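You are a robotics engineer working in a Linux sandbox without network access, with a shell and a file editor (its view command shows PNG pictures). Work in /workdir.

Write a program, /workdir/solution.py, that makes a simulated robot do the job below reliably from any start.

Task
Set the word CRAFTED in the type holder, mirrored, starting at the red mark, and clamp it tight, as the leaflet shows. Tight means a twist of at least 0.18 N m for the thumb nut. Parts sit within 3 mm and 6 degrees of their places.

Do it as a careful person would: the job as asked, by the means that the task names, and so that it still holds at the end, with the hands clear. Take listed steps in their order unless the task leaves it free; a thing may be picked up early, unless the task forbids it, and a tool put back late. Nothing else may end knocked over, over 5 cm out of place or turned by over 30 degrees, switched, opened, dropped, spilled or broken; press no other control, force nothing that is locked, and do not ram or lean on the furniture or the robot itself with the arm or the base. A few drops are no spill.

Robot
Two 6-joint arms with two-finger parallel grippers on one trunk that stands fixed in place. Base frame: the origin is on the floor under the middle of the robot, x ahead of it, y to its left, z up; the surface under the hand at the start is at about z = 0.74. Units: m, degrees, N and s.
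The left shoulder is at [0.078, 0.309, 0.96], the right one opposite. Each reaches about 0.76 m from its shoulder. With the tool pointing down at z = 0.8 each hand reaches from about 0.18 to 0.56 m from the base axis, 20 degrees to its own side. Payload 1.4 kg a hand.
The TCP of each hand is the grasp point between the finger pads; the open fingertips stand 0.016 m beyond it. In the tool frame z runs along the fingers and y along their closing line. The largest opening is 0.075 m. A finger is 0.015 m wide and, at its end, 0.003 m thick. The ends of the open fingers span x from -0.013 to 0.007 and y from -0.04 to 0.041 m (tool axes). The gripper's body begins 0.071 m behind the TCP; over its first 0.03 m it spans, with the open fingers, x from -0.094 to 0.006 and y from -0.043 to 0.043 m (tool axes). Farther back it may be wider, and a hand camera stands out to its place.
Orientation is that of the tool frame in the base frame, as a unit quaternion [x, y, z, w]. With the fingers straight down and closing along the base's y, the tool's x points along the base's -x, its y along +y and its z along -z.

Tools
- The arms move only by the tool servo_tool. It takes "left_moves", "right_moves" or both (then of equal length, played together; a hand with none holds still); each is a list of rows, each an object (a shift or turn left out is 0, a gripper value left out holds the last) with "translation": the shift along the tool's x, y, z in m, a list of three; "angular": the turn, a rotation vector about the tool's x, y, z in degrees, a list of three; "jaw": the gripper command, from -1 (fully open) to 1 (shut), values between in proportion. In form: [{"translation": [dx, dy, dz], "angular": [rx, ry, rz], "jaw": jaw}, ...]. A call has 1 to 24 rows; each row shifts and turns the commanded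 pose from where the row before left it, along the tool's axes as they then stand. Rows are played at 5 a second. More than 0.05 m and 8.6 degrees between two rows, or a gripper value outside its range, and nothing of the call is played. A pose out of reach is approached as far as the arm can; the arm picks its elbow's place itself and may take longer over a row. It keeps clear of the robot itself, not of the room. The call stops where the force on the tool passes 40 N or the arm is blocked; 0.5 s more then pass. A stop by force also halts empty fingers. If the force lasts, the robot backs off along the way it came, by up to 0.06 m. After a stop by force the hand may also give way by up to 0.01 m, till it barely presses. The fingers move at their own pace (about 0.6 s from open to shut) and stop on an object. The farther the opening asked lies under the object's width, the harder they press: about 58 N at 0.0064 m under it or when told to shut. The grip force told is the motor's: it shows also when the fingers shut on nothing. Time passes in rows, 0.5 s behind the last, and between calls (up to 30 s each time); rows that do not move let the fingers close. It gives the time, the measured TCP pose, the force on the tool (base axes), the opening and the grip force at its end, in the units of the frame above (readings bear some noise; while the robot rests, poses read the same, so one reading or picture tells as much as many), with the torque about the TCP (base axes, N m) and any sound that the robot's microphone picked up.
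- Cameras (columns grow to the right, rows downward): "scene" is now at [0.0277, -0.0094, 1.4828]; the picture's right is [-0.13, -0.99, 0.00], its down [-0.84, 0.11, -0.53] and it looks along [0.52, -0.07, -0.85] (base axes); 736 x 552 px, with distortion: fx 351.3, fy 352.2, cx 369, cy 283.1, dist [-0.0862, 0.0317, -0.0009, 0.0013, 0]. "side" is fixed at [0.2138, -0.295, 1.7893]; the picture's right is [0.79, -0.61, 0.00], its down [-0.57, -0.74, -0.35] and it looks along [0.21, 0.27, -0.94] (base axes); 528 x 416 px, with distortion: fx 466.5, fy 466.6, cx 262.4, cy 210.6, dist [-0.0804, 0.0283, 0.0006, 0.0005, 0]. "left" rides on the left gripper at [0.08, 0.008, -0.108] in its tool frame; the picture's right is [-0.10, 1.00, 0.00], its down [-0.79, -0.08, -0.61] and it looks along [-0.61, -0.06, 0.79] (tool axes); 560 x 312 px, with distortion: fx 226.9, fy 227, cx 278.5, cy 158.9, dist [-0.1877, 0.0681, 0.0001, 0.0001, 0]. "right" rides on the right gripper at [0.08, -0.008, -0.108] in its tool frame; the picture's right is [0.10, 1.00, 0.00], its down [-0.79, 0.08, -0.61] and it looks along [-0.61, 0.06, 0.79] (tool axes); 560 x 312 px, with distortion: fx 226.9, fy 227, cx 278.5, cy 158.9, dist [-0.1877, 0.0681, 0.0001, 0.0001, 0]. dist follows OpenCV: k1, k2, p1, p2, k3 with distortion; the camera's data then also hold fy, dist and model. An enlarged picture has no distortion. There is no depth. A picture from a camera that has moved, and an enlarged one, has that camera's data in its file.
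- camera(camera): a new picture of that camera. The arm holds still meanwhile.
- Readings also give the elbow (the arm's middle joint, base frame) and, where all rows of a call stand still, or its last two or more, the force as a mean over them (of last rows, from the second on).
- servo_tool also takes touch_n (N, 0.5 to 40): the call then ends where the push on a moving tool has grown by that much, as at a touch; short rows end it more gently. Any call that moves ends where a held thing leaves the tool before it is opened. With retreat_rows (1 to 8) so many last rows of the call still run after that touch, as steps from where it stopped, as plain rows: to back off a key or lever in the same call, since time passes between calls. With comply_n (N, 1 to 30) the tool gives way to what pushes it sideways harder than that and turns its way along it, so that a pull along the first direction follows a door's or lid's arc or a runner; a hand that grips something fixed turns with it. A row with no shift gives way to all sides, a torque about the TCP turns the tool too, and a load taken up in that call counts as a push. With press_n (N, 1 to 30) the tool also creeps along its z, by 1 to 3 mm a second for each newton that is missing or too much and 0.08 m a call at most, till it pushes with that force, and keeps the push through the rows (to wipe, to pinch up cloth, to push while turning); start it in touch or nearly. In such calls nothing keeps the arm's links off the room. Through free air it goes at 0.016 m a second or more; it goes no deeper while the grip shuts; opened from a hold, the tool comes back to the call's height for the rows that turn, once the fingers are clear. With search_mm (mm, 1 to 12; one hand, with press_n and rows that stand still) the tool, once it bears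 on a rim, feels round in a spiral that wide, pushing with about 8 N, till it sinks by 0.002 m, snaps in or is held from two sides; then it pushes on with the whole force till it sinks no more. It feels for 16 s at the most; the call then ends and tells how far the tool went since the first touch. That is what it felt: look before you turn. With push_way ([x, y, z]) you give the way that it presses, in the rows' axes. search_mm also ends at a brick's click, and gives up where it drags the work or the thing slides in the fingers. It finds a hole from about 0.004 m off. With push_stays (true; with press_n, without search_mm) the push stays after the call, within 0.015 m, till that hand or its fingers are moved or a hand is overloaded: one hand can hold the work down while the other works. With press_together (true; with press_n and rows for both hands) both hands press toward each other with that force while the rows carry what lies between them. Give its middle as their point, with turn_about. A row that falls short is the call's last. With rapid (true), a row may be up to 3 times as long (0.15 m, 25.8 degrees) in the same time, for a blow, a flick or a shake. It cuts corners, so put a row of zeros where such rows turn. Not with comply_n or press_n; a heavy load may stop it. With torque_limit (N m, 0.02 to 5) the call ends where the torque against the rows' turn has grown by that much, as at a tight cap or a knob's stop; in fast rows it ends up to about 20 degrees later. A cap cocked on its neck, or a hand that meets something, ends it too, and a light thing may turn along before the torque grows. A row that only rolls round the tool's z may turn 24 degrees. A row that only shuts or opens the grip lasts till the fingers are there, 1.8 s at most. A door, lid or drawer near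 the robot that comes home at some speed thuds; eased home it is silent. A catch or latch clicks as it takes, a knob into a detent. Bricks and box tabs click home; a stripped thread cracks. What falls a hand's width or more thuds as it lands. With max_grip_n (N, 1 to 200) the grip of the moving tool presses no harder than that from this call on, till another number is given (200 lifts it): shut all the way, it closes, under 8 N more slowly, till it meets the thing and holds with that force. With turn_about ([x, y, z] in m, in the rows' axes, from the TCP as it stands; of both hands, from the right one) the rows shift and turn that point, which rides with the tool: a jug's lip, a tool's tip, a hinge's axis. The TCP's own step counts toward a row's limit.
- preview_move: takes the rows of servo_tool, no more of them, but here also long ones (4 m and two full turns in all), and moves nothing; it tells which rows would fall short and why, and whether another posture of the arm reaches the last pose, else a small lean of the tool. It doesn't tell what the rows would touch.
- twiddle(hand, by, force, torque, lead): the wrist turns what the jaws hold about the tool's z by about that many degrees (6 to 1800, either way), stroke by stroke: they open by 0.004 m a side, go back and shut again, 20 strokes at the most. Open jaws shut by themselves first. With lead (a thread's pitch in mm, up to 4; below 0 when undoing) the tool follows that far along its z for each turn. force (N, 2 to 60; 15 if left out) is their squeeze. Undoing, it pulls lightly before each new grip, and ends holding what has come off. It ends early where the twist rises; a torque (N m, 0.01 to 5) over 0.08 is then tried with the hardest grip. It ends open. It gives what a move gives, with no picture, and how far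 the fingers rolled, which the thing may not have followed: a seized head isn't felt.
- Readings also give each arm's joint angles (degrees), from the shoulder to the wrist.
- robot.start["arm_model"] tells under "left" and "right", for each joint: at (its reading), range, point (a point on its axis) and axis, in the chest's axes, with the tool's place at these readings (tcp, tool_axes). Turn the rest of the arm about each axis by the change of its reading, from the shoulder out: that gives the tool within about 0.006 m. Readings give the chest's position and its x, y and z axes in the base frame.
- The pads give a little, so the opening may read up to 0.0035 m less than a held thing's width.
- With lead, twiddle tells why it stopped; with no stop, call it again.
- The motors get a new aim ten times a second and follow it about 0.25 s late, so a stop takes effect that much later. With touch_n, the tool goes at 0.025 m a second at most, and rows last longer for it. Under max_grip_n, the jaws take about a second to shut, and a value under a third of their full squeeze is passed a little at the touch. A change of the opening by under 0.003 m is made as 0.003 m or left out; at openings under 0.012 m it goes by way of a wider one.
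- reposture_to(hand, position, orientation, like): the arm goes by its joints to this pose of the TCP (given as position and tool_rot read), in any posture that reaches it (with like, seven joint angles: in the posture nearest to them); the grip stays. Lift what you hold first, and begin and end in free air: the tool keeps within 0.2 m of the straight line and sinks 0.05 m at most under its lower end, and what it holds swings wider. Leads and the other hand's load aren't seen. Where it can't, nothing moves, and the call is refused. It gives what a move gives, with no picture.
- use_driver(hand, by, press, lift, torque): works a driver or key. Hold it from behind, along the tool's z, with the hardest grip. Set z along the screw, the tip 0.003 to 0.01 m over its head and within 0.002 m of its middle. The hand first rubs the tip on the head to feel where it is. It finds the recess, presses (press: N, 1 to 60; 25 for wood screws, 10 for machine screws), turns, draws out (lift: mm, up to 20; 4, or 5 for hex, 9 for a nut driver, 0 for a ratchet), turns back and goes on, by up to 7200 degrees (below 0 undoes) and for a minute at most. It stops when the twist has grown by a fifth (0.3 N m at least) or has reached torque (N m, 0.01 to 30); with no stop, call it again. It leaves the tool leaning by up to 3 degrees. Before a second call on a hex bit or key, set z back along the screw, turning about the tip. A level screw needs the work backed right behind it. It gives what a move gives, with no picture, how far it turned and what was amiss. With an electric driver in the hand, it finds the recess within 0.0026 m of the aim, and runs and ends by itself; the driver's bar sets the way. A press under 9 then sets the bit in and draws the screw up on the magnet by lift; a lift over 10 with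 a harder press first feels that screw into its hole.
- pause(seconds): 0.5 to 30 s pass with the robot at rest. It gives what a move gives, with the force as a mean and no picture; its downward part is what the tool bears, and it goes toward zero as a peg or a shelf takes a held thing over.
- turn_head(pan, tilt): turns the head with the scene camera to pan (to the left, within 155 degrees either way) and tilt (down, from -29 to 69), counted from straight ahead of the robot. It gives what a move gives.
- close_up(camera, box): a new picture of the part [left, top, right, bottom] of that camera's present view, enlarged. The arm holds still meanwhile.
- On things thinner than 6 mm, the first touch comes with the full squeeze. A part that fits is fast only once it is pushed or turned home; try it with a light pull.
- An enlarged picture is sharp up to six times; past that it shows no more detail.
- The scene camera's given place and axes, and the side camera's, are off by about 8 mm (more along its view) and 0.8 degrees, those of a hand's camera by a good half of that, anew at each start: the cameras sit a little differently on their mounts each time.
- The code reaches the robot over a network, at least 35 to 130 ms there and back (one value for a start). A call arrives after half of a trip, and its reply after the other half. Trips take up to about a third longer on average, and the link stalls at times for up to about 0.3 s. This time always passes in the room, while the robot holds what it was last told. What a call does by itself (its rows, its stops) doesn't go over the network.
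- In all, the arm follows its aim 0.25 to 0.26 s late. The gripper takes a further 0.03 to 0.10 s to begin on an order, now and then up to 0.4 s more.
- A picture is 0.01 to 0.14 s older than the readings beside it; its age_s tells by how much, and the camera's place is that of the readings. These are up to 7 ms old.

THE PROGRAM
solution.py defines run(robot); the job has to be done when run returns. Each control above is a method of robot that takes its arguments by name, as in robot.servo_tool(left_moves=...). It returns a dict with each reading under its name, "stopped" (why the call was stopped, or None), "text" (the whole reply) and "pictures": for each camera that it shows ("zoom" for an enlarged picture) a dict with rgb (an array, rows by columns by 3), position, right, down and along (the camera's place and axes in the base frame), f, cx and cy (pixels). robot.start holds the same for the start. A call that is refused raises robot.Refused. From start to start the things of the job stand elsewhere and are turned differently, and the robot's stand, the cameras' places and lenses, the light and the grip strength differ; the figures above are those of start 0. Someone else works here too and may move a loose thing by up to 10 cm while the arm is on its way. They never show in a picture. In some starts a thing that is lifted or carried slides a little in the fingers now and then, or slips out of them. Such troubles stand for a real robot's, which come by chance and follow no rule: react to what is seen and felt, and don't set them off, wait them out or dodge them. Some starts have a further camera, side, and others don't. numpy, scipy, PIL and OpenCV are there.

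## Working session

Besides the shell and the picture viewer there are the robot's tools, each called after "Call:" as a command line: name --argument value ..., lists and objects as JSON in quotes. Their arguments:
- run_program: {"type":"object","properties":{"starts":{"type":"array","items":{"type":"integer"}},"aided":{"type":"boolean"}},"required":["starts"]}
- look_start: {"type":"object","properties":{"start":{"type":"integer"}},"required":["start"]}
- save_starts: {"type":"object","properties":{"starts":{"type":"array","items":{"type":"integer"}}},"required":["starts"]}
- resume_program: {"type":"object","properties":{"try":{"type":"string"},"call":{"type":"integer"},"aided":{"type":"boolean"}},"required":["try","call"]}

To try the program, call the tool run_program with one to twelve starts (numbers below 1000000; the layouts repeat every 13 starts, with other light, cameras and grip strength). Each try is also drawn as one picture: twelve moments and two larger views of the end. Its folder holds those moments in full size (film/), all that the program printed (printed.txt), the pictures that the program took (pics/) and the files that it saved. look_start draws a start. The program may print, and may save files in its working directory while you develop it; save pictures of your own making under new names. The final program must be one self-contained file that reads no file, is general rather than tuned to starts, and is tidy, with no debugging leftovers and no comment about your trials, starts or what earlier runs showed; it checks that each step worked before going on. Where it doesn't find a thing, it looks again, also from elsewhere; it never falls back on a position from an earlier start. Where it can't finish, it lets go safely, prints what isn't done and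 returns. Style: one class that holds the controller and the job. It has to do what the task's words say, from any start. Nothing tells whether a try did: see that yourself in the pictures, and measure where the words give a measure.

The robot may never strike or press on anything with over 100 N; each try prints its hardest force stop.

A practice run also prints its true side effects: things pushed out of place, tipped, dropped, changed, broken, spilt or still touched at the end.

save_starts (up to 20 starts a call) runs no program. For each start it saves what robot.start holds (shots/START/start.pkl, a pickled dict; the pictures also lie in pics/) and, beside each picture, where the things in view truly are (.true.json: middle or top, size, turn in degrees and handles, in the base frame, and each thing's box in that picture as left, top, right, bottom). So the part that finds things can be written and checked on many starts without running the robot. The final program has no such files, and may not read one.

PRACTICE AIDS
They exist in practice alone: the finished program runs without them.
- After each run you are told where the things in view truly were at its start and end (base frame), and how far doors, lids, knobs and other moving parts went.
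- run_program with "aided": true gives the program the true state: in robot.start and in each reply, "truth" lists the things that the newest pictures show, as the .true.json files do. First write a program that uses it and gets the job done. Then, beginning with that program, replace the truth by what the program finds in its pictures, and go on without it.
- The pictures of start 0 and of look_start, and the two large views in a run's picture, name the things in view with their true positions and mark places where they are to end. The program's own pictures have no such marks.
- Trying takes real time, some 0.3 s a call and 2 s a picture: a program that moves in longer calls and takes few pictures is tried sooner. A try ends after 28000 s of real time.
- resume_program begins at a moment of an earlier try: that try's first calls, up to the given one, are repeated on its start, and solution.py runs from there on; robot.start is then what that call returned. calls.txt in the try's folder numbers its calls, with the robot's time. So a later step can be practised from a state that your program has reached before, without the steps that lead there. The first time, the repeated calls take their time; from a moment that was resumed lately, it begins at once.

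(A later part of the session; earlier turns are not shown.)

```bash
cd /workdir; cat src/c_find.py src/d_arm.py
```

```text
# ---------------------------------------------------------------- finding things in the head's pictures

PATCH = 0.5 * MM
FACE_ANGLES = np.arange(0, 360, 6)
STANCES = {"upright": np.eye(3), "side": turn("y", 90), "front": turn("y", 98) @ turn("z", 90), "head": turn("y", 180)}
LYING = ("side", "front")


def thing(name, form, T, stance="upright", doubt=spread_of([0.0015, 0.0015, 0.0007], [0.2, 0.2, 2.5]), support=0.0):
    """Something in the room. doubt is the covariance of its pose, tried lists the names that were found not to fit it."""
    return Record(identity=object(), name=name, form=form, T=T, stance=stance, doubt=doubt, support=support, sure=False, tried=[])


def kinds_of(name):
    """The ways in which a thing may rest, as (name, shape, stance). A letter that doesn't stand is just a brass piece of its width."""
    if name == "nut":
        return [(name, nut_shape(), stance) for stance in ("upright", "side")]
    fallen = ("brass", piece_shape("brass", WIDTHS[name])) if name in GLYPHS else (name, piece_shape(name))
    return [(name, piece_shape(name), "upright")] + [(*fallen, stance) for stance in (*LYING, "head")]


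def block(name, outline, height, slant=(0, 0)):
    """An obstacle over an outline on the table (m); its top may be shifted by slant."""
    corners = [(*(p + np.multiply(k, slant)), TABLE + k * height) for p in outline for k in (0, 1)]
    corners = np.array(corners) / MM
    return thing(name, Record(hulls=[planes_of(corners)], tones=[0], corners=corners * MM), pose())


def middle_of(item):
    corners = item.form.corners
    return apply(item.T, (corners.min(0) + corners.max(0)) / 2)


def resting(form, stance, place, yaw):
    """The pose of a shape that rests with its middle over a place on the ground."""
    R = turn("z", yaw) @ stance
    middle = R @ (form.corners.min(0) + form.corners.max(0)) / 2
    return pose([place[0] - middle[0], place[1] - middle[1], place[2] - (form.corners @ R[2]).min()], R)


def materials(view, cloth):
    """Masks of what the picture shows, told by each pixel's colour beside that of the table's cloth."""
    level = np.log(cv2.GaussianBlur(view.rgb, (0, 0), 0.7) + 4) - np.log(cloth + 4)
    warm, cold = level[..., 0] - level[..., 1], level[..., 2] - level[..., 1]
    red = (warm > 0.65) & (cold > -0.35)
    return Record(green=(warm < 0.09) & (np.abs(cold) < 0.09), red=red, brass=(cold < -0.42) & ~red,
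                  wood=(warm > 0.2) & (cold < -0.04) & (cold > -0.42) & ~red,
                  grey=(warm + cold > 0.15) & (cold > 0.03) & ~red, light=level[..., 1])


def morph(mask, operation, size):
    return cv2.morphologyEx(mask.astype(np.uint8), operation, cv2.getStructuringElement(cv2.MORPH_ELLIPSE, (size, size))) > 0


def blobs(mask, least=1):
    """The pixel lists of a mask's connected parts, the largest first."""
    count, labels, stats, _ = cv2.connectedComponentsWithStats(mask.astype(np.uint8))
    order = sorted(range(1, count), key=lambda k: -stats[k, 4])
    return [np.argwhere(labels == k)[:, ::-1].astype(float) for k in order if stats[k, 4] >= least]


def filled(view, pixels, margin=0):
    """The mask of the convex hull of some pixels, widened by margin."""
    mask = np.zeros(view.rgb.shape[:2], np.uint8)
    cv2.fillConvexPoly(mask, cv2.convexHull(np.round(np.clip(pixels, -9000, 9000)).astype(np.int32)), 1)
    return morph(mask, cv2.MORPH_DILATE, 2 * margin + 1)


def silhouette(view, item, margin=0):
    return filled(view, project(view, apply(item.T, item.form.corners)), margin)


def oblong(view, pixels, z):
    """Middle, direction of the long side, length and corners of the rectangle around pixels at height z."""
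    rectangle = cv2.minAreaRect((on_plane(view, pixels, z)[:, :2] / MM).astype(np.float32))
    middle, (a, b), angle = rectangle
    return Record(middle=np.array(middle) * MM, yaw=angle + 90 * (b > a), length=max(a, b) * MM, width=min(a, b) * MM,
                  corners=cv2.boxPoints(rectangle).astype(float) * MM)


def fit(view, form, T, spread, covers=(), reach=0.0, reaches=(5, 4, 3, 2, 2)):
    """Fit one shape to one picture, after a search within reach (m) if one is given."""
    start = best_shift(view, form, T, covers, reach)[1] if reach else T
    return refine([(view, [(form, pose())])], start, T, spread, covers, reaches)


def slopes(image):
    return np.stack([cv2.Sobel(image, cv2.CV_32F, *order, scale=0.125) for order in ((1, 0), (0, 1))])


@cache
def face_patterns():
    """The brightness slopes of each letter's face at each angle, as rows of unit length."""
    rows = []
    for outlines in GLYPHS.values():
        for angle in FACE_ANGLES:
            mask = np.zeros((160, 160), np.uint8)
            corners = [np.array(outline) * MM @ turn("z", angle)[:2, :2].T * 4 / PATCH + 79.5 for outline in outlines]
            cv2.fillPoly(mask, [np.round(16 * c).astype(np.int32) for c in corners], 255, shift=4)
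            face = cv2.resize(mask, (40, 40), interpolation=cv2.INTER_AREA).astype(np.float32)
            rows.append(unit(slopes(cv2.GaussianBlur(face, (0, 0), 0.8)).ravel()))
    return np.array(rows, np.float32)


def read_face(view, place, z, reach, expected=None):
    """The letter that best matches a face at height z within reach of a place, with its score, middle and yaw."""
    n = int(reach / PATCH)
    steps = (np.arange(-n - 20, n + 20) + 0.5) * PATCH
    x, y = np.meshgrid(place[0] + steps, place[1] + steps)
    soft = sample(view.soft, project(view, np.stack([x, y, np.full_like(x, z)], -1)))
    slope = slopes(soft[..., 1] - 0.3 * soft[..., 2])
    slope /= np.sqrt((slope ** 2).sum(0) + 0.25 ** 2)
    windows = sliding_window_view(slope, (2, 40, 40)).reshape((2 * n + 1) ** 2, -1)
    scores = (face_patterns() @ windows.T).reshape(len(GLYPHS), len(FACE_ANGLES), 2 * n + 1, 2 * n + 1) / 20
    name, score = max(zip(GLYPHS, scores), key=lambda pair: pair[1].max() + 0.05 * (pair[0] == expected))
    angle, row, column = np.unravel_index(score.argmax(), score.shape)
    return Record(name=name, score=float(score.max()), yaw=FACE_ANGLES[angle], place=np.array(place[:2]) + (np.array([column, row]) - n) * PATCH)


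def locate(view, form, T, spread, covers, reach, axis=UP):
    """The best fit of a shape near pose T; where the first try is poor, it is tried turned about an axis, nearer and farther."""
    size = np.ptp(form.corners, axis=0).max()
    swing, depth = min(np.degrees(0.006 / size), 10), unit(T[:3, 3] - view.T[:3, 3]) * reach / 3
    best = None
    for angle, nearer in ((0, 0), (1, 0), (-1, 0), (0, 1), (0, -1), (2, 0), (-2, 0), (1, 1), (-1, 1), (1, -1), (-1, -1)):
        start = nudged(T, np.r_[depth * nearer, np.radians(swing * angle) * np.asarray(axis)])
        start = best_shift(view, form, start, covers, reach)[1]
        found = refine([(view, [(form, pose())])], start, T, spread, covers, (9, 8, 6, 5, 4, 3, 2, 2))
        if best is None or found.support > best.support:
            best = found
        if best.support > 0.66:
            break
    return best


def cloth_colour(view):
    """The colour of the table's cloth: the median of the greenest pixels."""
    rgb = cv2.GaussianBlur(view.rgb, (0, 0), 2)[::3, ::3].reshape(-1, 3)
    green = np.log((rgb[:, 1] + 4) ** 2 / (rgb[:, 0] + 4) ** 1.5 / (rgb[:, 2] + 4) ** 0.5)
    tint = np.log(rgb[:, 2] + 4) - np.log(rgb[:, 1] + 4)
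    chosen = green > np.quantile(green, 0.85) - 0.04
    return np.median(rgb[chosen & (np.abs(tint - np.median(tint[chosen])) < 0.1)], 0)


def sight_of(view, closer):
    """A wide view sorted into materials, with the part that shows the table; closer takes a close view of a point."""
    seen = materials(view, cloth_colour(view))
    table = morph(filled(view, blobs(morph(seen.green, cv2.MORPH_OPEN, 5))[0]), cv2.MORPH_ERODE, 9)
    table &= on_plane(view, np.indices(table.shape)[::-1].transpose(1, 2, 0), TABLE)[..., 0] > 0.25
    return Record(view=view, materials=seen, table=table, closer=closer, close_views=[])


def dark_bars(sight):
    """Rectangles around the long dark things."""
    seen = sight.materials
    dark = morph((seen.red | ~seen.green & ~seen.brass & (seen.light < -0.12)) & sight.table, cv2.MORPH_OPEN, 3)
    bars = [oblong(sight.view, pixels, TABLE + 0.016) for pixels in blobs(dark, 500)]
    return [bar for bar in bars if 0.19 < bar.length < 0.3]


def close_view(sight, point):
    """A close view that shows the point well inside; a new one is only taken if none does."""
    for view in sight.close_views:
        if inside(view, project(view, point), 0.035 * view.f / np.linalg.norm(point - view.T[:3, 3])):
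            return view
    sight.close_views.append(sight.closer(point))
    return sight.close_views[-1]


def differences(before, view):
    """Where a view differs from an earlier one of the same camera pose."""
    if before is None:
        return np.ones(view.rgb.shape[:2], bool)
    change = cv2.GaussianBlur(np.log(view.rgb + 12) - np.log(before.rgb + 12), (0, 0), 1.0)
    return np.abs(change - np.median(change, (0, 1))).max(2) > 0.11


# ---------------------------------------------------------------- the arms
# Joints, in degrees: swing, shoulder, elbow, wrist pitch, wrist side, roll.

ARM_BASES = {"left": (0.06, 0.3, 0), "right": (0.06, -0.3, 0)}
SHOULDER_OUT, UPPER_ARM, FOREARM, WRIST, HAND, HAND_OFFSET = 0.02, 0.264, 0.2523, 0.074, 0.1663, 0.044
ELBOW_CROOK = np.radians(13.76)
JOINT_RANGE = np.array([(-100, -60, 20, -85, -84, -116), (100, 100, 165, 85, 84, 116)])
STRETCHED = 45
DOWN = np.diag([-1.0, 1.0, -1.0])

# Friction and play make a joint's end place depend on the way it came, so exact moves always end in these directions.
APPROACH = np.array([-1, 1, 1, -1, 1, 1])
BACK_OFF = np.array([1.3, 0, 1.5, 0, 1.8, 1.6])
LAG_ON, LAG_BACK = np.array([0.37, 1.6, 0.3, 1.1, 1.0, 0.7]), np.array([0.43, 1.9, 1.25, 1.35, 1.2, 0.9])
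PLAY = np.array([0.185, 0, 0, 0, 0.175, 0.12])

# An arm's error: six joint offsets, a shift of its base, and a twist of the tool that holds only near the present posture.
LOCAL_DOUBT = spread_of(0.0025, 0.7)
ARM_DOUBT = block_diag(np.diag([2.0, 2, 2, 2.5, 2.5, 2]) ** 2, np.eye(3) * 0.01 ** 2, LOCAL_DOUBT)


def fk(base, q):
    swing, shoulder, elbow, wrist, side, roll = np.radians(q)
    out, left = np.array([np.cos(swing), np.sin(swing), 0]), np.array([-np.sin(swing), np.cos(swing), 0])
    fore, pitch = shoulder + elbow - ELBOW_CROOK, shoulder + elbow + wrist - np.pi / 2
    ahead, under = np.cos(pitch) * out - np.sin(pitch) * UP, -np.sin(pitch) * out - np.cos(pitch) * UP
    centre = (base + (SHOULDER_OUT + UPPER_ARM * np.sin(shoulder) + FOREARM * np.sin(fore)) * out
              + (UPPER_ARM * np.cos(shoulder) + FOREARM * np.cos(fore)) * UP + WRIST * ahead)
    z, y0 = np.cos(side) * ahead + np.sin(side) * left, np.cos(side) * left - np.sin(side) * ahead
    x, y = np.cos(roll) * under + np.sin(roll) * y0, np.cos(roll) * y0 - np.sin(roll) * under
    return pose(centre + HAND * z + HAND_OFFSET * x, np.column_stack([x, y, z]))


def ik(base, T):
    """Joints for a pose or an array of poses; out of reach, the elbow comes out straight."""
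    x, z = T[..., :3, 0], T[..., :3, 2]
    centre = T[..., :3, 3] - HAND * z - HAND_OFFSET * x - base
    swing = np.arctan2(centre[..., 1], centre[..., 0])
    out = np.stack([np.cos(swing), np.sin(swing), 0 * swing], -1)
    side = np.arcsin(np.clip((z * np.cross(UP, out)).sum(-1), -1, 1))
    pitch = np.arctan2(-z[..., 2], (z * out).sum(-1))
    r = np.hypot(centre[..., 0], centre[..., 1]) - SHOULDER_OUT - WRIST * np.cos(pitch)
    h = centre[..., 2] + WRIST * np.sin(pitch)
    fold = np.arccos(np.clip((r * r + h * h - UPPER_ARM ** 2 - FOREARM ** 2) / (2 * UPPER_ARM * FOREARM), -1, 1))
    shoulder = np.arctan2(r, h) - np.arctan2(FOREARM * np.sin(fold), UPPER_ARM + FOREARM * np.cos(fold))
    elbow = fold + ELBOW_CROOK
    under = -np.sin(pitch)[..., None] * out - np.cos(pitch)[..., None] * UP
    roll = np.arctan2((np.cross(under, x) * z).sum(-1), (under * x).sum(-1))
    return np.degrees(np.stack([swing, shoulder, elbow, pitch - shoulder - elbow + np.pi / 2, side, roll], -1))


def jacobian(base, q):
    """The tool's twist for a degree of each joint."""
    T = fk(base, q)
    return np.column_stack([gap(T, fk(base, q + 0.01 * joint)) / 0.01 for joint in np.eye(6)])


def lifted(base, q, rise):
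    """Joints that put the TCP straight above where q has it, by the shoulder and the wrist alone."""
    q = np.array(q, float)
    goal = fk(base, q)[:3, 3] + rise * UP
    for _ in range(3):
        at = fk(base, q)[:3, 3]
        moves = np.column_stack([fk(base, q + np.eye(6)[k])[:3, 3] - at for k in (1, 3)])
        q[[1, 3]] += np.linalg.lstsq(moves, goal - at, rcond=None)[0]
    q[3] = np.clip(q[3], -84, 84)
    return q


def strain(q):
    """A cost that grows as joints near their limits, and is infinite where they leave no room to work."""
    q = np.asarray(q)
    room = np.stack([q[..., 2] - 25, 150 - q[..., 2], 79 - np.abs(q[..., 3]), 78 - np.abs(q[..., 4]),
                     112 - np.abs(q[..., 5]), q[..., 1] + 25, 75 - np.abs(q[..., 0])], -1)
    cost = np.maximum(1 - room / [25, 10, 10, 15, 15, 10, 10], 0) ** 2 @ [3.5, 1, 1, 1, 1, 1, 1]
    return np.where(room.min(-1) < 0, np.inf, cost)


def between(a, b, count):
    return [a + (b - a) * (i + 1) / count for i in range(count)]


def rows_to(arm, T):
    """Rows of servo_tool that lead the arm's commanded pose on to T, rounded as finely as the robot takes them."""
    way, rows = gap(arm.aim, T), []
    for left in range(int(max(np.linalg.norm(way[:3]) / 0.048, np.degrees(np.linalg.norm(way[3:])) / 8.4)) + 1, 0, -1):
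        step = inv(arm.aim) @ nudged(arm.aim, gap(arm.aim, T) / left)
        shift, spin = step[:3, 3].round(4), np.degrees(rotvec(step[:3, :3])).round(2)
        arm.aim = arm.aim @ pose(shift, Rotation.from_rotvec(np.radians(spin)).as_matrix())
        rows.append({"translation": shift.tolist(), "angular": spin.tolist()})
    return rows


def jaw_for(opening):
    return float(np.clip(1 - opening / 0.038, -1, 1))


@lru_cache(1024)
def hand_turn(yaw, tilt):
    """The tool's axes with its closing line level: pointing down, tipped by tilt towards the heading yaw."""
    return turn("z", yaw) @ turn("y", -tilt) @ DOWN


def finger_face(step):
    """Points (x, z in mm) that fill the side view of a finger up to the gripper's body."""
    outline = np.array([(6.5, -71), (6.5, 8), (4.8, 15), (0, 16.5), (-9.8, 11.65), (-28.6, -13.7), (-94, -71)], np.float32)
    rim = [p + (q - p) * k for p, q in loop(outline) for k in np.arange(0, 1, step / np.linalg.norm(q - p))]
    grid = [(x, z) for x in np.arange(-30, 7, step) for z in np.arange(-14, 16, step)]
    return np.array(rim + [p for p in grid if cv2.pointPolygonTest(outline, p, False) > 0], float)


PAD = finger_face(1.0) * MM


@lru_cache(64)
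def hand_points(opening_mm):
    """Points on the fingers, and on the gripper's body and the camera, in the tool frame."""
    face = finger_face(5.0)
    thickness = np.interp(face[:, 1], [-54, -30, -13.7, 16.5], [24.5, 14.5, 7.5, 3.1])
    fingers = [np.column_stack([face[:, 0], s * (opening_mm / 2 + k * thickness), face[:, 1]]) for s in (-1, 1) for k in (0, 1)]
    body = [(x, y, z) for x, z in ((-94, -71), (-94, -101), (6, -71)) for y in range(-44, 45, 11)]
    camera = [(x, y, z) for x, z in ((69, -116), (80, -108), (91, -99), (100, -110), (108, -122)) for y in range(-24, 25, 12)]
    wrist = [point for z in (-140, -200) for point in ring(-44, 0, z, 40, 8)]
    return np.concatenate(fingers) * MM, np.array(body + camera + wrist) * MM


def clearance(points, obstacles):
    """The least distance from each set of points (last axis but one) to the obstacles, up to 0.03 m."""
    low, high = points.min(-2), points.max(-2)
    least = np.full(points.shape[:-2], 0.03)
    for item in obstacles:
        corners = apply(item.T, item.form.corners)
        near = np.all((low < corners.max(0) + 0.03) & (high > corners.min(0) - 0.03), -1)
        local = apply(inv(item.T), points[near])
        close = np.all((local > item.form.corners.min(0) - 0.03) & (local < item.form.corners.max(0) + 0.03), -1)
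        distance = np.full(close.shape, 0.03)
        distance[close] = np.min([(local[close] @ planes[:, :3].T + planes[:, 3]).max(-1) for planes in item.form.hulls], 0)
        least[near] = np.minimum(least[near], distance.min(-1))
    return least


def grip_pose(place, yaw, tilt, low, high, front=None, back=None):
    """The tool's pose with the fingertips down to height low on a thing that reaches up to high.

    What the pads cover is centred over place; or, along the heading, it ends at front or begins at back from there.
    """
    R = hand_turn(0, tilt)
    ahead, up = PAD @ R[0, [0, 2]], PAD @ R[2, [0, 2]]
    covered = ahead[up - up.min() < high - low]
    shift = front - covered.max() if front is not None else back - covered.min() if back is not None else -covered.mean()
    return flat([place[0], place[1], low - up.min()], yaw) @ pose([shift, 0, 0], R)


def bearing(item):
    """The heading that a thing's grips are counted from: towards its head if it lies, else its x."""
    return heading(item.T[:3, 2]) if item.stance in LYING else yaw_of(item.T)


def grip_on(item, swivel, tilt):
    """The tool's pose on a thing. The pads stay clear of a piece's side that meets its neighbour; far away, the tips alone take it."""
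    corners, yaw = apply(item.T, item.form.corners), bearing(item) + swivel
    foot, top = corners[:, 2].min(), corners[:, 2].max()
    if item.stance in LYING:
        edge = {0: {"back": 0.0135}, 180: {"front": -0.0135}}.get(swivel)
        return grip_pose(item.T[:3, 3] if edge else middle_of(item), yaw, tilt, foot + 0.0035, top, **edge or {})
    if item.name not in WIDTHS:
        return grip_pose(middle_of(item), yaw, tilt, max(foot + (0.0025 if item.name == "nut" else -0.0025), TABLE + 0.0008), top)
    side = (WIDTHS[item.name] / 2 - 1) * MM
    edge = {"front": 0.0055} if tilt > STRETCHED else {0: {"front": side}, 180: {"back": -side}}.get(swivel, {})
    return grip_pose(middle_of(item), yaw, tilt, foot + np.interp(tilt, [STRETCHED, 55], [0.0148, 0.0193]), min(top, foot + 0.027), **edge)


def width_across(item, tool):
    """The least and the greatest width that the jaws may find on a thing."""
    corners = item.form.corners
    if item.name in WIDTHS:
        corners = corners[corners[:, 2] > 0.0125] if abs(item.T[:3, 2] @ tool[:3, 1]) < 0.1 else corners
    span = np.ptp(apply(item.T, corners) @ tool[:3, 1])
    square = item.name == "nut" or np.abs(item.T[:3, :3].T @ tool[:3, 1]).max() > 0.985
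    doubt = 0.0025 * (item.name == "brass")
    return (span if square else 0.012) - doubt, span + doubt


def hold_on(item, tool):
    """A thing's pose in the tool frame once the pads have centred it and turned it square."""
    middle = middle_of(item)
    across = item.T[:3, np.abs(item.T[:3, :3].T @ tool[:3, 1]).argmax()]
    angle = wrap(heading(tool[:3, 1]) - heading(across), 180) * (item.name != "nut")
    return shifted(inv(tool) @ flat(middle, angle) @ shifted(item.T, -middle), [0, -apply(inv(tool), middle)[1], 0])


def set_down_pose(form, hold, place, yaw, tilt):
    """The tool's pose that rests a held shape on the table at a place."""
    tool = pose(R=hand_turn(yaw, tilt))
    corners = apply(tool @ hold, form.corners)
    return shifted(tool, [*(place - corners.mean(0)[:2]), TABLE - corners[:, 2].min()])
```

```bash
cd /workdir; cat src/e_job.py
```

```text
# ---------------------------------------------------------------- the job

TRAVEL_HEIGHT = TABLE + 0.052
OVERVIEW = (0.5, 0.0, TABLE)
STAND = block("robot's stand", np.array([(-0.2, -0.42), (-0.2, 0.42), (0.2, 0.42), (0.2, -0.42)]), 0.135)
SWIVELS, TILTS = np.arange(0, 360, 15), np.arange(-40, 56, 5)
AWKWARD = 0.5 * ((TILTS - 15) / 35) ** 2
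SPOTS = np.array([(x, y) for x in np.arange(0.29, 0.48, 0.03) for y in np.arange(-0.28, 0.29, 0.04)])
SPARE, NUT_ROOM = 0.005, 0.042
NUT_DOWN = PLATE_TOP + 2.3
TWIST = 0.3
TIGHTENING = (1, -1, 1)
PATIENCE = 10


def spot_efforts(base):
    """How hard it is for an arm to work on the table, by spot, heading and tilt."""
    tools = np.array([[grip_pose((0, 0), yaw, tilt, TABLE + 0.012, TABLE + 0.027) for tilt in TILTS] for yaw in SWIVELS])
    return np.array([strain(ik(base - [*spot, 0], tools)) for spot in SPOTS]) + AWKWARD


def onward(efforts, ends):
    """The cost of going on from each spot and heading, given what each grip (arm, swivel, tilt) costs at its far end."""
    return np.min([(np.roll(efforts, -k, 2) + ends[:, None, None, k]).min((0, 3)) for k in range(len(SWIVELS))], 0) + 1.5


def setback(reason):
    """A step went wrong in a way that a new look at the table may mend."""
    raise InterruptedError(reason)


class Typesetter:
    """Sets the word in the holder and clamps it: look at the table, do the next thing that is missing, look again."""

    def __init__(self, robot):
        self.robot = robot
        self.reply = robot.start
        self.lenses = robot.start["pictures"]
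        self.arms = [self.new_arm(name) for name in ARM_BASES]
        self.head = None
        self.overview = None
        self.holder = self.plate = self.plate_home = None
        self.fixtures, self.boards, self.loose, self.row = [], [], [], []
        self.nuts, self.tight = {}, []
        self.plate_on = False
        self.detours = self.stalls = 0
        self.efforts = np.array([spot_efforts(arm.base) for arm in self.arms])

    # ------------------------------------------------------------ readings and motion

    def new_arm(self, name):
        base = np.add(ARM_BASES[name], [0, 0, self.reply["chest position"][2]])
        T = self.reading(name)
        q = ik(base, T)
        return Record(name=name, base=base, outward=np.sign(base[1]), read=q, slack=np.zeros(6), goal=q, aim=T, way=np.zeros(6), lag=LAG_ON.copy(),
                      error=np.zeros(15), doubt=ARM_DOUBT.copy(), looked_from=q, eye=inv(T) @ camera_pose(self.lenses[name]),
                      opening=0.075, held=None, hold=None, hold_known=False, refuge=None, parked=False, calibrated=False)

    def reading(self, name):
        return pose(self.reply[name + "_position"], Rotation.from_quat(self.reply[name + "_tool_rot"]).as_matrix())

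    def call(self, control, **arguments):
        reply = getattr(self.robot, control)(**arguments)
        if "left_position" in reply:
            self.reply = reply
            for arm in self.arms:
                arm.read = ik(arm.base, self.reading(arm.name))
                arm.opening = reply[arm.name + "_gripper_width"]
        return reply

    def true_pose(self, arm, q):
        """Where the fingers are when the links stand at q, by what the hand's camera has shown so far."""
        return nudged(shifted(fk(arm.base, q + arm.error[:6]), arm.error[6:9]), arm.error[9:])

    def tool(self, arm):
        return self.true_pose(arm, arm.read + arm.slack)

    def joints_for(self, arm, T):
        """The joint readings at which the fingers come to T, at the end of an exact move."""
        return ik(arm.base, shifted(nudged(T, -arm.error[9:]), -arm.error[6:9])) - arm.error[:6] + APPROACH * PLAY

    def play(self, arm, rows, **options):
        """Send rows to the robot. Gives the reason if the arm stopped early; the command then rests at the measured pose."""
        arm.parked = False
        for first in range(-(-len(rows) % 24), len(rows), 24):
            stopped = self.call("servo_tool", **{arm.name + "_moves": rows[max(first, 0):first + 24]}, **options)["stopped"]
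            if stopped:
                arm.goal, arm.aim, arm.way = arm.read, self.reading(arm.name), np.zeros(6)
                return stopped
        return None

    def follow(self, arm, path, jaw=None, **options):
        """Lead the joints along a path, each aimed ahead by its lag."""
        rows = []
        for q in path:
            q = np.clip(q, *JOINT_RANGE)
            arm.way = np.where(np.abs(q - arm.goal) > 0.03, np.sign(q - arm.goal), arm.way)
            rows += rows_to(arm, fk(arm.base, q + arm.way * np.where(arm.way == APPROACH, arm.lag, LAG_BACK)))
            arm.slack, arm.goal = np.clip(arm.slack - (q - arm.goal), -PLAY, PLAY), q
        if jaw is not None:
            rows[0]["jaw"] = jaw
        return self.play(arm, rows, **options)

    def relax(self, arm):
        """Take the command back to where the hand is, so that it neither presses nor springs when the jaws open."""
        arm.goal, arm.way = arm.read, np.zeros(6)
        self.play(arm, rows_to(arm, self.reading(arm.name)))

    def aim_afresh(self, arm, q):
        """Set the robot's command outright to joints q nearby; rows only change it, and it is altered where they fall short."""
        T = fk(arm.base, q)
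        self.call("reposture_to", hand=arm.name, position=T[:3, 3].tolist(), orientation=Rotation.from_matrix(T[:3, :3]).as_quat().tolist(),
                  like=self.reply[arm.name + "_joint angles"])
        arm.goal, arm.aim, arm.way = q, T, np.zeros(6)

    def move(self, arm, path, **options):
        stopped = self.follow(arm, path, **options)
        if np.abs(arm.read - arm.goal).max() > 6:
            self.aim_afresh(arm, arm.read)
            stopped = "didn't follow"
        if stopped:
            setback(f"the {arm.name} arm {stopped}")

    def set_jaw(self, arm, opening, **options):
        self.call("servo_tool", **{arm.name + "_moves": [{"jaw": jaw_for(opening)}] * 3}, **options)

    def upwards(self, arm, rise, step=0.012):
        count = int(abs(rise) / step) + 1
        return [lifted(arm.base, arm.goal, rise * (i + 1) / count) for i in range(count)]

    def hand_cloud(self, arm):
        """Points of the hand and of what it holds, in the tool frame."""
        points = list(hand_points(round(arm.opening / MM)))
        if arm.held:
            points.append(apply(arm.hold, arm.held.form.corners))
        return np.concatenate(points)

    def travel(self, arm, q, jaw=None):
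        """Go to joints q, or to straight above them, just high enough to pass over everything."""
        cloud = self.hand_cloud(arm)

        def lowest(joints):
            return apply(self.true_pose(arm, joints), cloud)[:, 2].min()

        def route(corners):
            line = [p for a, b in zip(corners, corners[1:]) for p in between(a, b, int(np.max(np.abs(b - a) / [4, 5, 6, 7, 7, 7.5])) + 1)]
            heights = np.linspace(*np.maximum([lowest(arm.goal), lowest(q)], TRAVEL_HEIGHT), len(line) + 1)[1:]
            return [lifted(arm.base, p, height - lowest(p)) for p, height in zip(line, heights)]

        def room(path):
            return clearance(np.array([apply(self.true_pose(arm, p), cloud) for p in path]), self.fixtures + [STAND]).min()

        def drawn_in(joints):
            return joints + 0.5 * (np.r_[joints[0], 15, 95, 55, joints[4:]] - joints)

        path = route([arm.goal, q])
        if room(path) < 0.015:
            path = max(path, route([arm.goal, drawn_in(arm.goal), drawn_in(q), q]), key=room)
        rise = TRAVEL_HEIGHT - lowest(arm.goal)
        self.move(arm, (self.upwards(arm, rise) if rise > 0.002 else []) + path, jaw=jaw)

    def settle(self, arm, q, across=0.004, along=0.004):
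        """Come down on joints q from just above, and again while the readings are off by too much across or along the way."""
        for attempt in range(6):
            height = fk(arm.base, arm.goal)[2, 3] - fk(arm.base, q)[2, 3]
            path = self.upwards(arm, 0.036 - height) if height < 0.03 else []
            top, middle = lifted(arm.base, q, max(height, 0.036)) - APPROACH * BACK_OFF, lifted(arm.base, q, 0.021)
            self.move(arm, path + [top - APPROACH * 0.2, top] + between(top, middle, 5) + between(middle, q, 5))
            arm.lag = np.clip(arm.lag + 0.33 * APPROACH * (q - arm.read), LAG_ON - 1.2, LAG_ON + 1.2)
            miss = gap(fk(arm.base, q), fk(arm.base, arm.read)) / (1 + 0.1 * attempt)
            if np.linalg.norm(miss[:2]) < across and abs(miss[2]) < along:
                return

    def park(self, arm):
        if not arm.parked:
            self.travel(arm, np.array([40 * arm.outward, -5, 105, 73, 0, 0]))
            self.aim_afresh(arm, arm.goal)
            arm.parked = True

    # ------------------------------------------------------------ pictures

    def zoom(self, camera, eye, point, times):
        """A view of a camera at pose eye, enlarged around a point."""
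        lens = self.lenses[camera]
        local = apply(inv(eye), point)
        xy = local[:2] / max(local[2], 0.02)
        xy /= max(1.0, np.linalg.norm(xy) / 1.3)
        r2 = xy @ xy
        pixel = np.array([lens["cx"], lens["cy"]]) + lens["f"] * xy * (1 + lens["dist"][0] * r2 + lens["dist"][1] * r2 * r2)
        size = np.array(lens["rgb"].shape[1::-1])
        half = size / times / 2
        pixel = np.clip(pixel, half, size - half)
        return view_of(self.call("close_up", camera=camera, box=np.r_[pixel - half, pixel + half].tolist())["pictures"]["zoom"], eye)

    def obstacles(self, without=None):
        items = [self.holder, self.plate, *self.row, *self.nuts.values(), *self.loose, *self.fixtures]
        items = [item for item in items if item and not (item.name == "unknown" and self.on_holder(item))]
        return [item for item in items if item is not without and all(item is not arm.held for arm in self.arms)]

    def mounted(self):
        """What sits in its place in the holder."""
        return [*self.row, *[self.plate] * self.plate_on, *self.nuts.values()]

    def assembly(self):
        """The shape of the holder with all that sits in it."""
        return joined([(item.form, inv(self.holder.T) @ item.T) for item in [self.holder, *self.mounted()]])

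    def covers(self, arm, item):
        """What may hide parts of a thing from the hand's camera."""
        tool = self.tool(arm)
        skipped = self.fixtures + self.mounted() * (item is self.holder)
        parts = [(other.form, other.T) for other in self.obstacles(item) if other not in skipped and apart(other.T, item.T) < 0.2]
        if arm.held and arm.held is not item:
            parts.append((arm.held.form, tool @ arm.hold))
        return parts + [(finger_shape(round(arm.opening / MM, 1)), tool)]

    def calibrate_eye(self, arm):
        """Find where the hand's camera really sits, from its view of the fingertips."""
        self.travel(arm, ik(arm.base, pose([0.36, 0.2 * arm.outward, TABLE + 0.13], hand_turn(0, -5))))
        sights = []
        for opening in (0.016, 0.04, 0.075):
            self.set_jaw(arm, opening + 0.001)
            view = self.zoom(arm.name, arm.eye, [0, 0, 0.003], 3.2)
            sights.append((view, [(finger_shape(round(arm.opening / MM, 1)), pose())]))
        view, ((form, _),) = sights[-1]
        starts = [best_shift(view, form, pose(arm.eye[:3, 2] * depth * MM), (), 0.014)[1] for depth in range(-15, 16, 5)]
        fits = [refine(sights, T, pose(), spread_of(0.01, 0.2), reaches=(10, 8, 6, 6, 4, 4, 3, 2, 2)) for T in starts]
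        best = max(fits, key=lambda result: result.support)
        if best.support < 0.4:
            setback(f"the {arm.name} camera doesn't show the fingertips clearly")
        arm.eye = inv(best.T) @ arm.eye

    def error_map(self, arm, item):
        """How a thing's seen pose shifts with each part of the arm's error."""
        lever = np.eye(6)
        lever[:3, 3:] = np.cross(item.T[:3, 3] - self.tool(arm)[:3, 3], np.eye(3))
        return lever @ np.hstack([jacobian(arm.base, arm.read + arm.error[:6]), np.eye(6)[:, :3], np.eye(6)])

    def glance(self, arm, point, times):
        """A new view of the hand's camera. What was known of the arm's error fades with the way it has come since the last."""
        keep = np.exp(-np.linalg.norm(arm.read - arm.looked_from) / 40)
        fade = np.diag([1] * 9 + [keep] * 6)
        arm.error, arm.looked_from = fade @ arm.error, arm.read
        fresh = block_diag(np.eye(6) * 0.1 ** 2, np.eye(3) * 1e-7, (1 - keep ** 2) * LOCAL_DOUBT + spread_of(0.0008, 0.15))
        arm.doubt = fade @ arm.doubt @ fade + fresh
        return self.zoom(arm.name, self.tool(arm) @ arm.eye, point, times)

    def look(self, arm, item, reach, view):
        """Find a thing in a view of the hand's camera, and share what differs between the thing's pose and the arm's error."""
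        view.T = self.tool(arm) @ arm.eye
        H = self.error_map(arm, item)
        spread = item.doubt + H @ arm.doubt @ H.T
        form = self.assembly() if item is self.holder else item.form
        found = locate(view, form, item.T, 4 * spread, self.covers(arm, item), reach)
        if found.support < 0.42 or found.count < 40:
            return False
        seen = inv(view.T) @ found.T
        along = np.r_[unit(item.T[:3, 3] - view.T[:3, 3]), 0, 0, 0]
        noise = found.spread + spread_of(0.0001, 0.1) + np.outer(along, along) * 0.0005 ** 2
        miss = gap(item.T, found.T)
        own = item.doubt
        if miss @ np.linalg.solve(spread + noise, miss) > 40:
            own = own + spread_of([0.02, 0.02, 0.004], [3, 3, 20])
        weight = np.linalg.inv(own + H @ arm.doubt @ H.T + noise)
        before = item.T
        for _ in range(3):
            miss = gap(item.T, self.tool(arm) @ arm.eye @ seen)
            arm.error = arm.error - arm.doubt @ H.T @ weight @ miss
            item.T = nudged(item.T, own @ weight @ miss)
        for part in self.mounted() * (item is self.holder):
            part.T = item.T @ inv(before) @ part.T
        arm.doubt = arm.doubt - arm.doubt @ H.T @ weight @ H @ arm.doubt
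        return True

    def look_at_held(self, arm, view):
        """Measure how the held thing sits in the fingers. Once that is known, its distance is kept unless it has clearly slid."""
        tool, item = self.tool(arm), arm.held
        view.T, item.T = tool @ arm.eye, tool @ arm.hold
        axes, covers = block_diag(tool[:3, :3], tool[:3, :3]), self.covers(arm, item)
        free = axes @ spread_of([0.002, 0.0007, 0.002], [1.5, 5, 1.5]) @ axes.T
        found = locate(view, item.form, item.T, free, covers, 0.006, axis=tool[:3, 1])
        if arm.hold_known:
            along = np.r_[unit(item.T[:3, 3] - view.T[:3, 3]), 0, 0, 0]
            same = fit(view, item.form, item.T, spread_of(0.0002, 0.3) - np.outer(along, along) * 0.000199 ** 2, covers, reaches=(3, 2, 2))
            found = found if found.support > same.support + 0.12 else same
        if found.support < 0.3:
            return False
        arm.hold, arm.hold_known = inv(tool) @ found.T, True
        return True

    def calibrate_arm(self, arm):
        """Learn the arm's joint offsets from the holder, seen from two postures."""
        towards = self.holder.T[:3, 3] - arm.base
        distance = min(np.linalg.norm(towards[:2]) - 0.06, 0.47)
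        place = arm.base * [1, 1, 0] + turn("z", heading(towards)) @ [distance, 0, TABLE + 0.13]
        seen = 0
        for swivel, tilt in ((0, 18), (-35, 25), (30, 12), (0, 30)):
            self.travel(arm, self.joints_for(arm, pose(place, hand_turn(heading(towards) + swivel * arm.outward, tilt))))
            seen += self.look(arm, self.holder, 0.02 if seen else 0.05, self.glance(arm, middle_of(self.holder), 1.4))
            if seen == 2:
                return
        if not seen:
            setback(f"the {arm.name} camera doesn't find the holder")

    def calibrate(self, arm):
        if not arm.calibrated:
            self.calibrate_eye(arm)
            self.calibrate_arm(arm)
            self.park(arm)
            arm.calibrated = True
```

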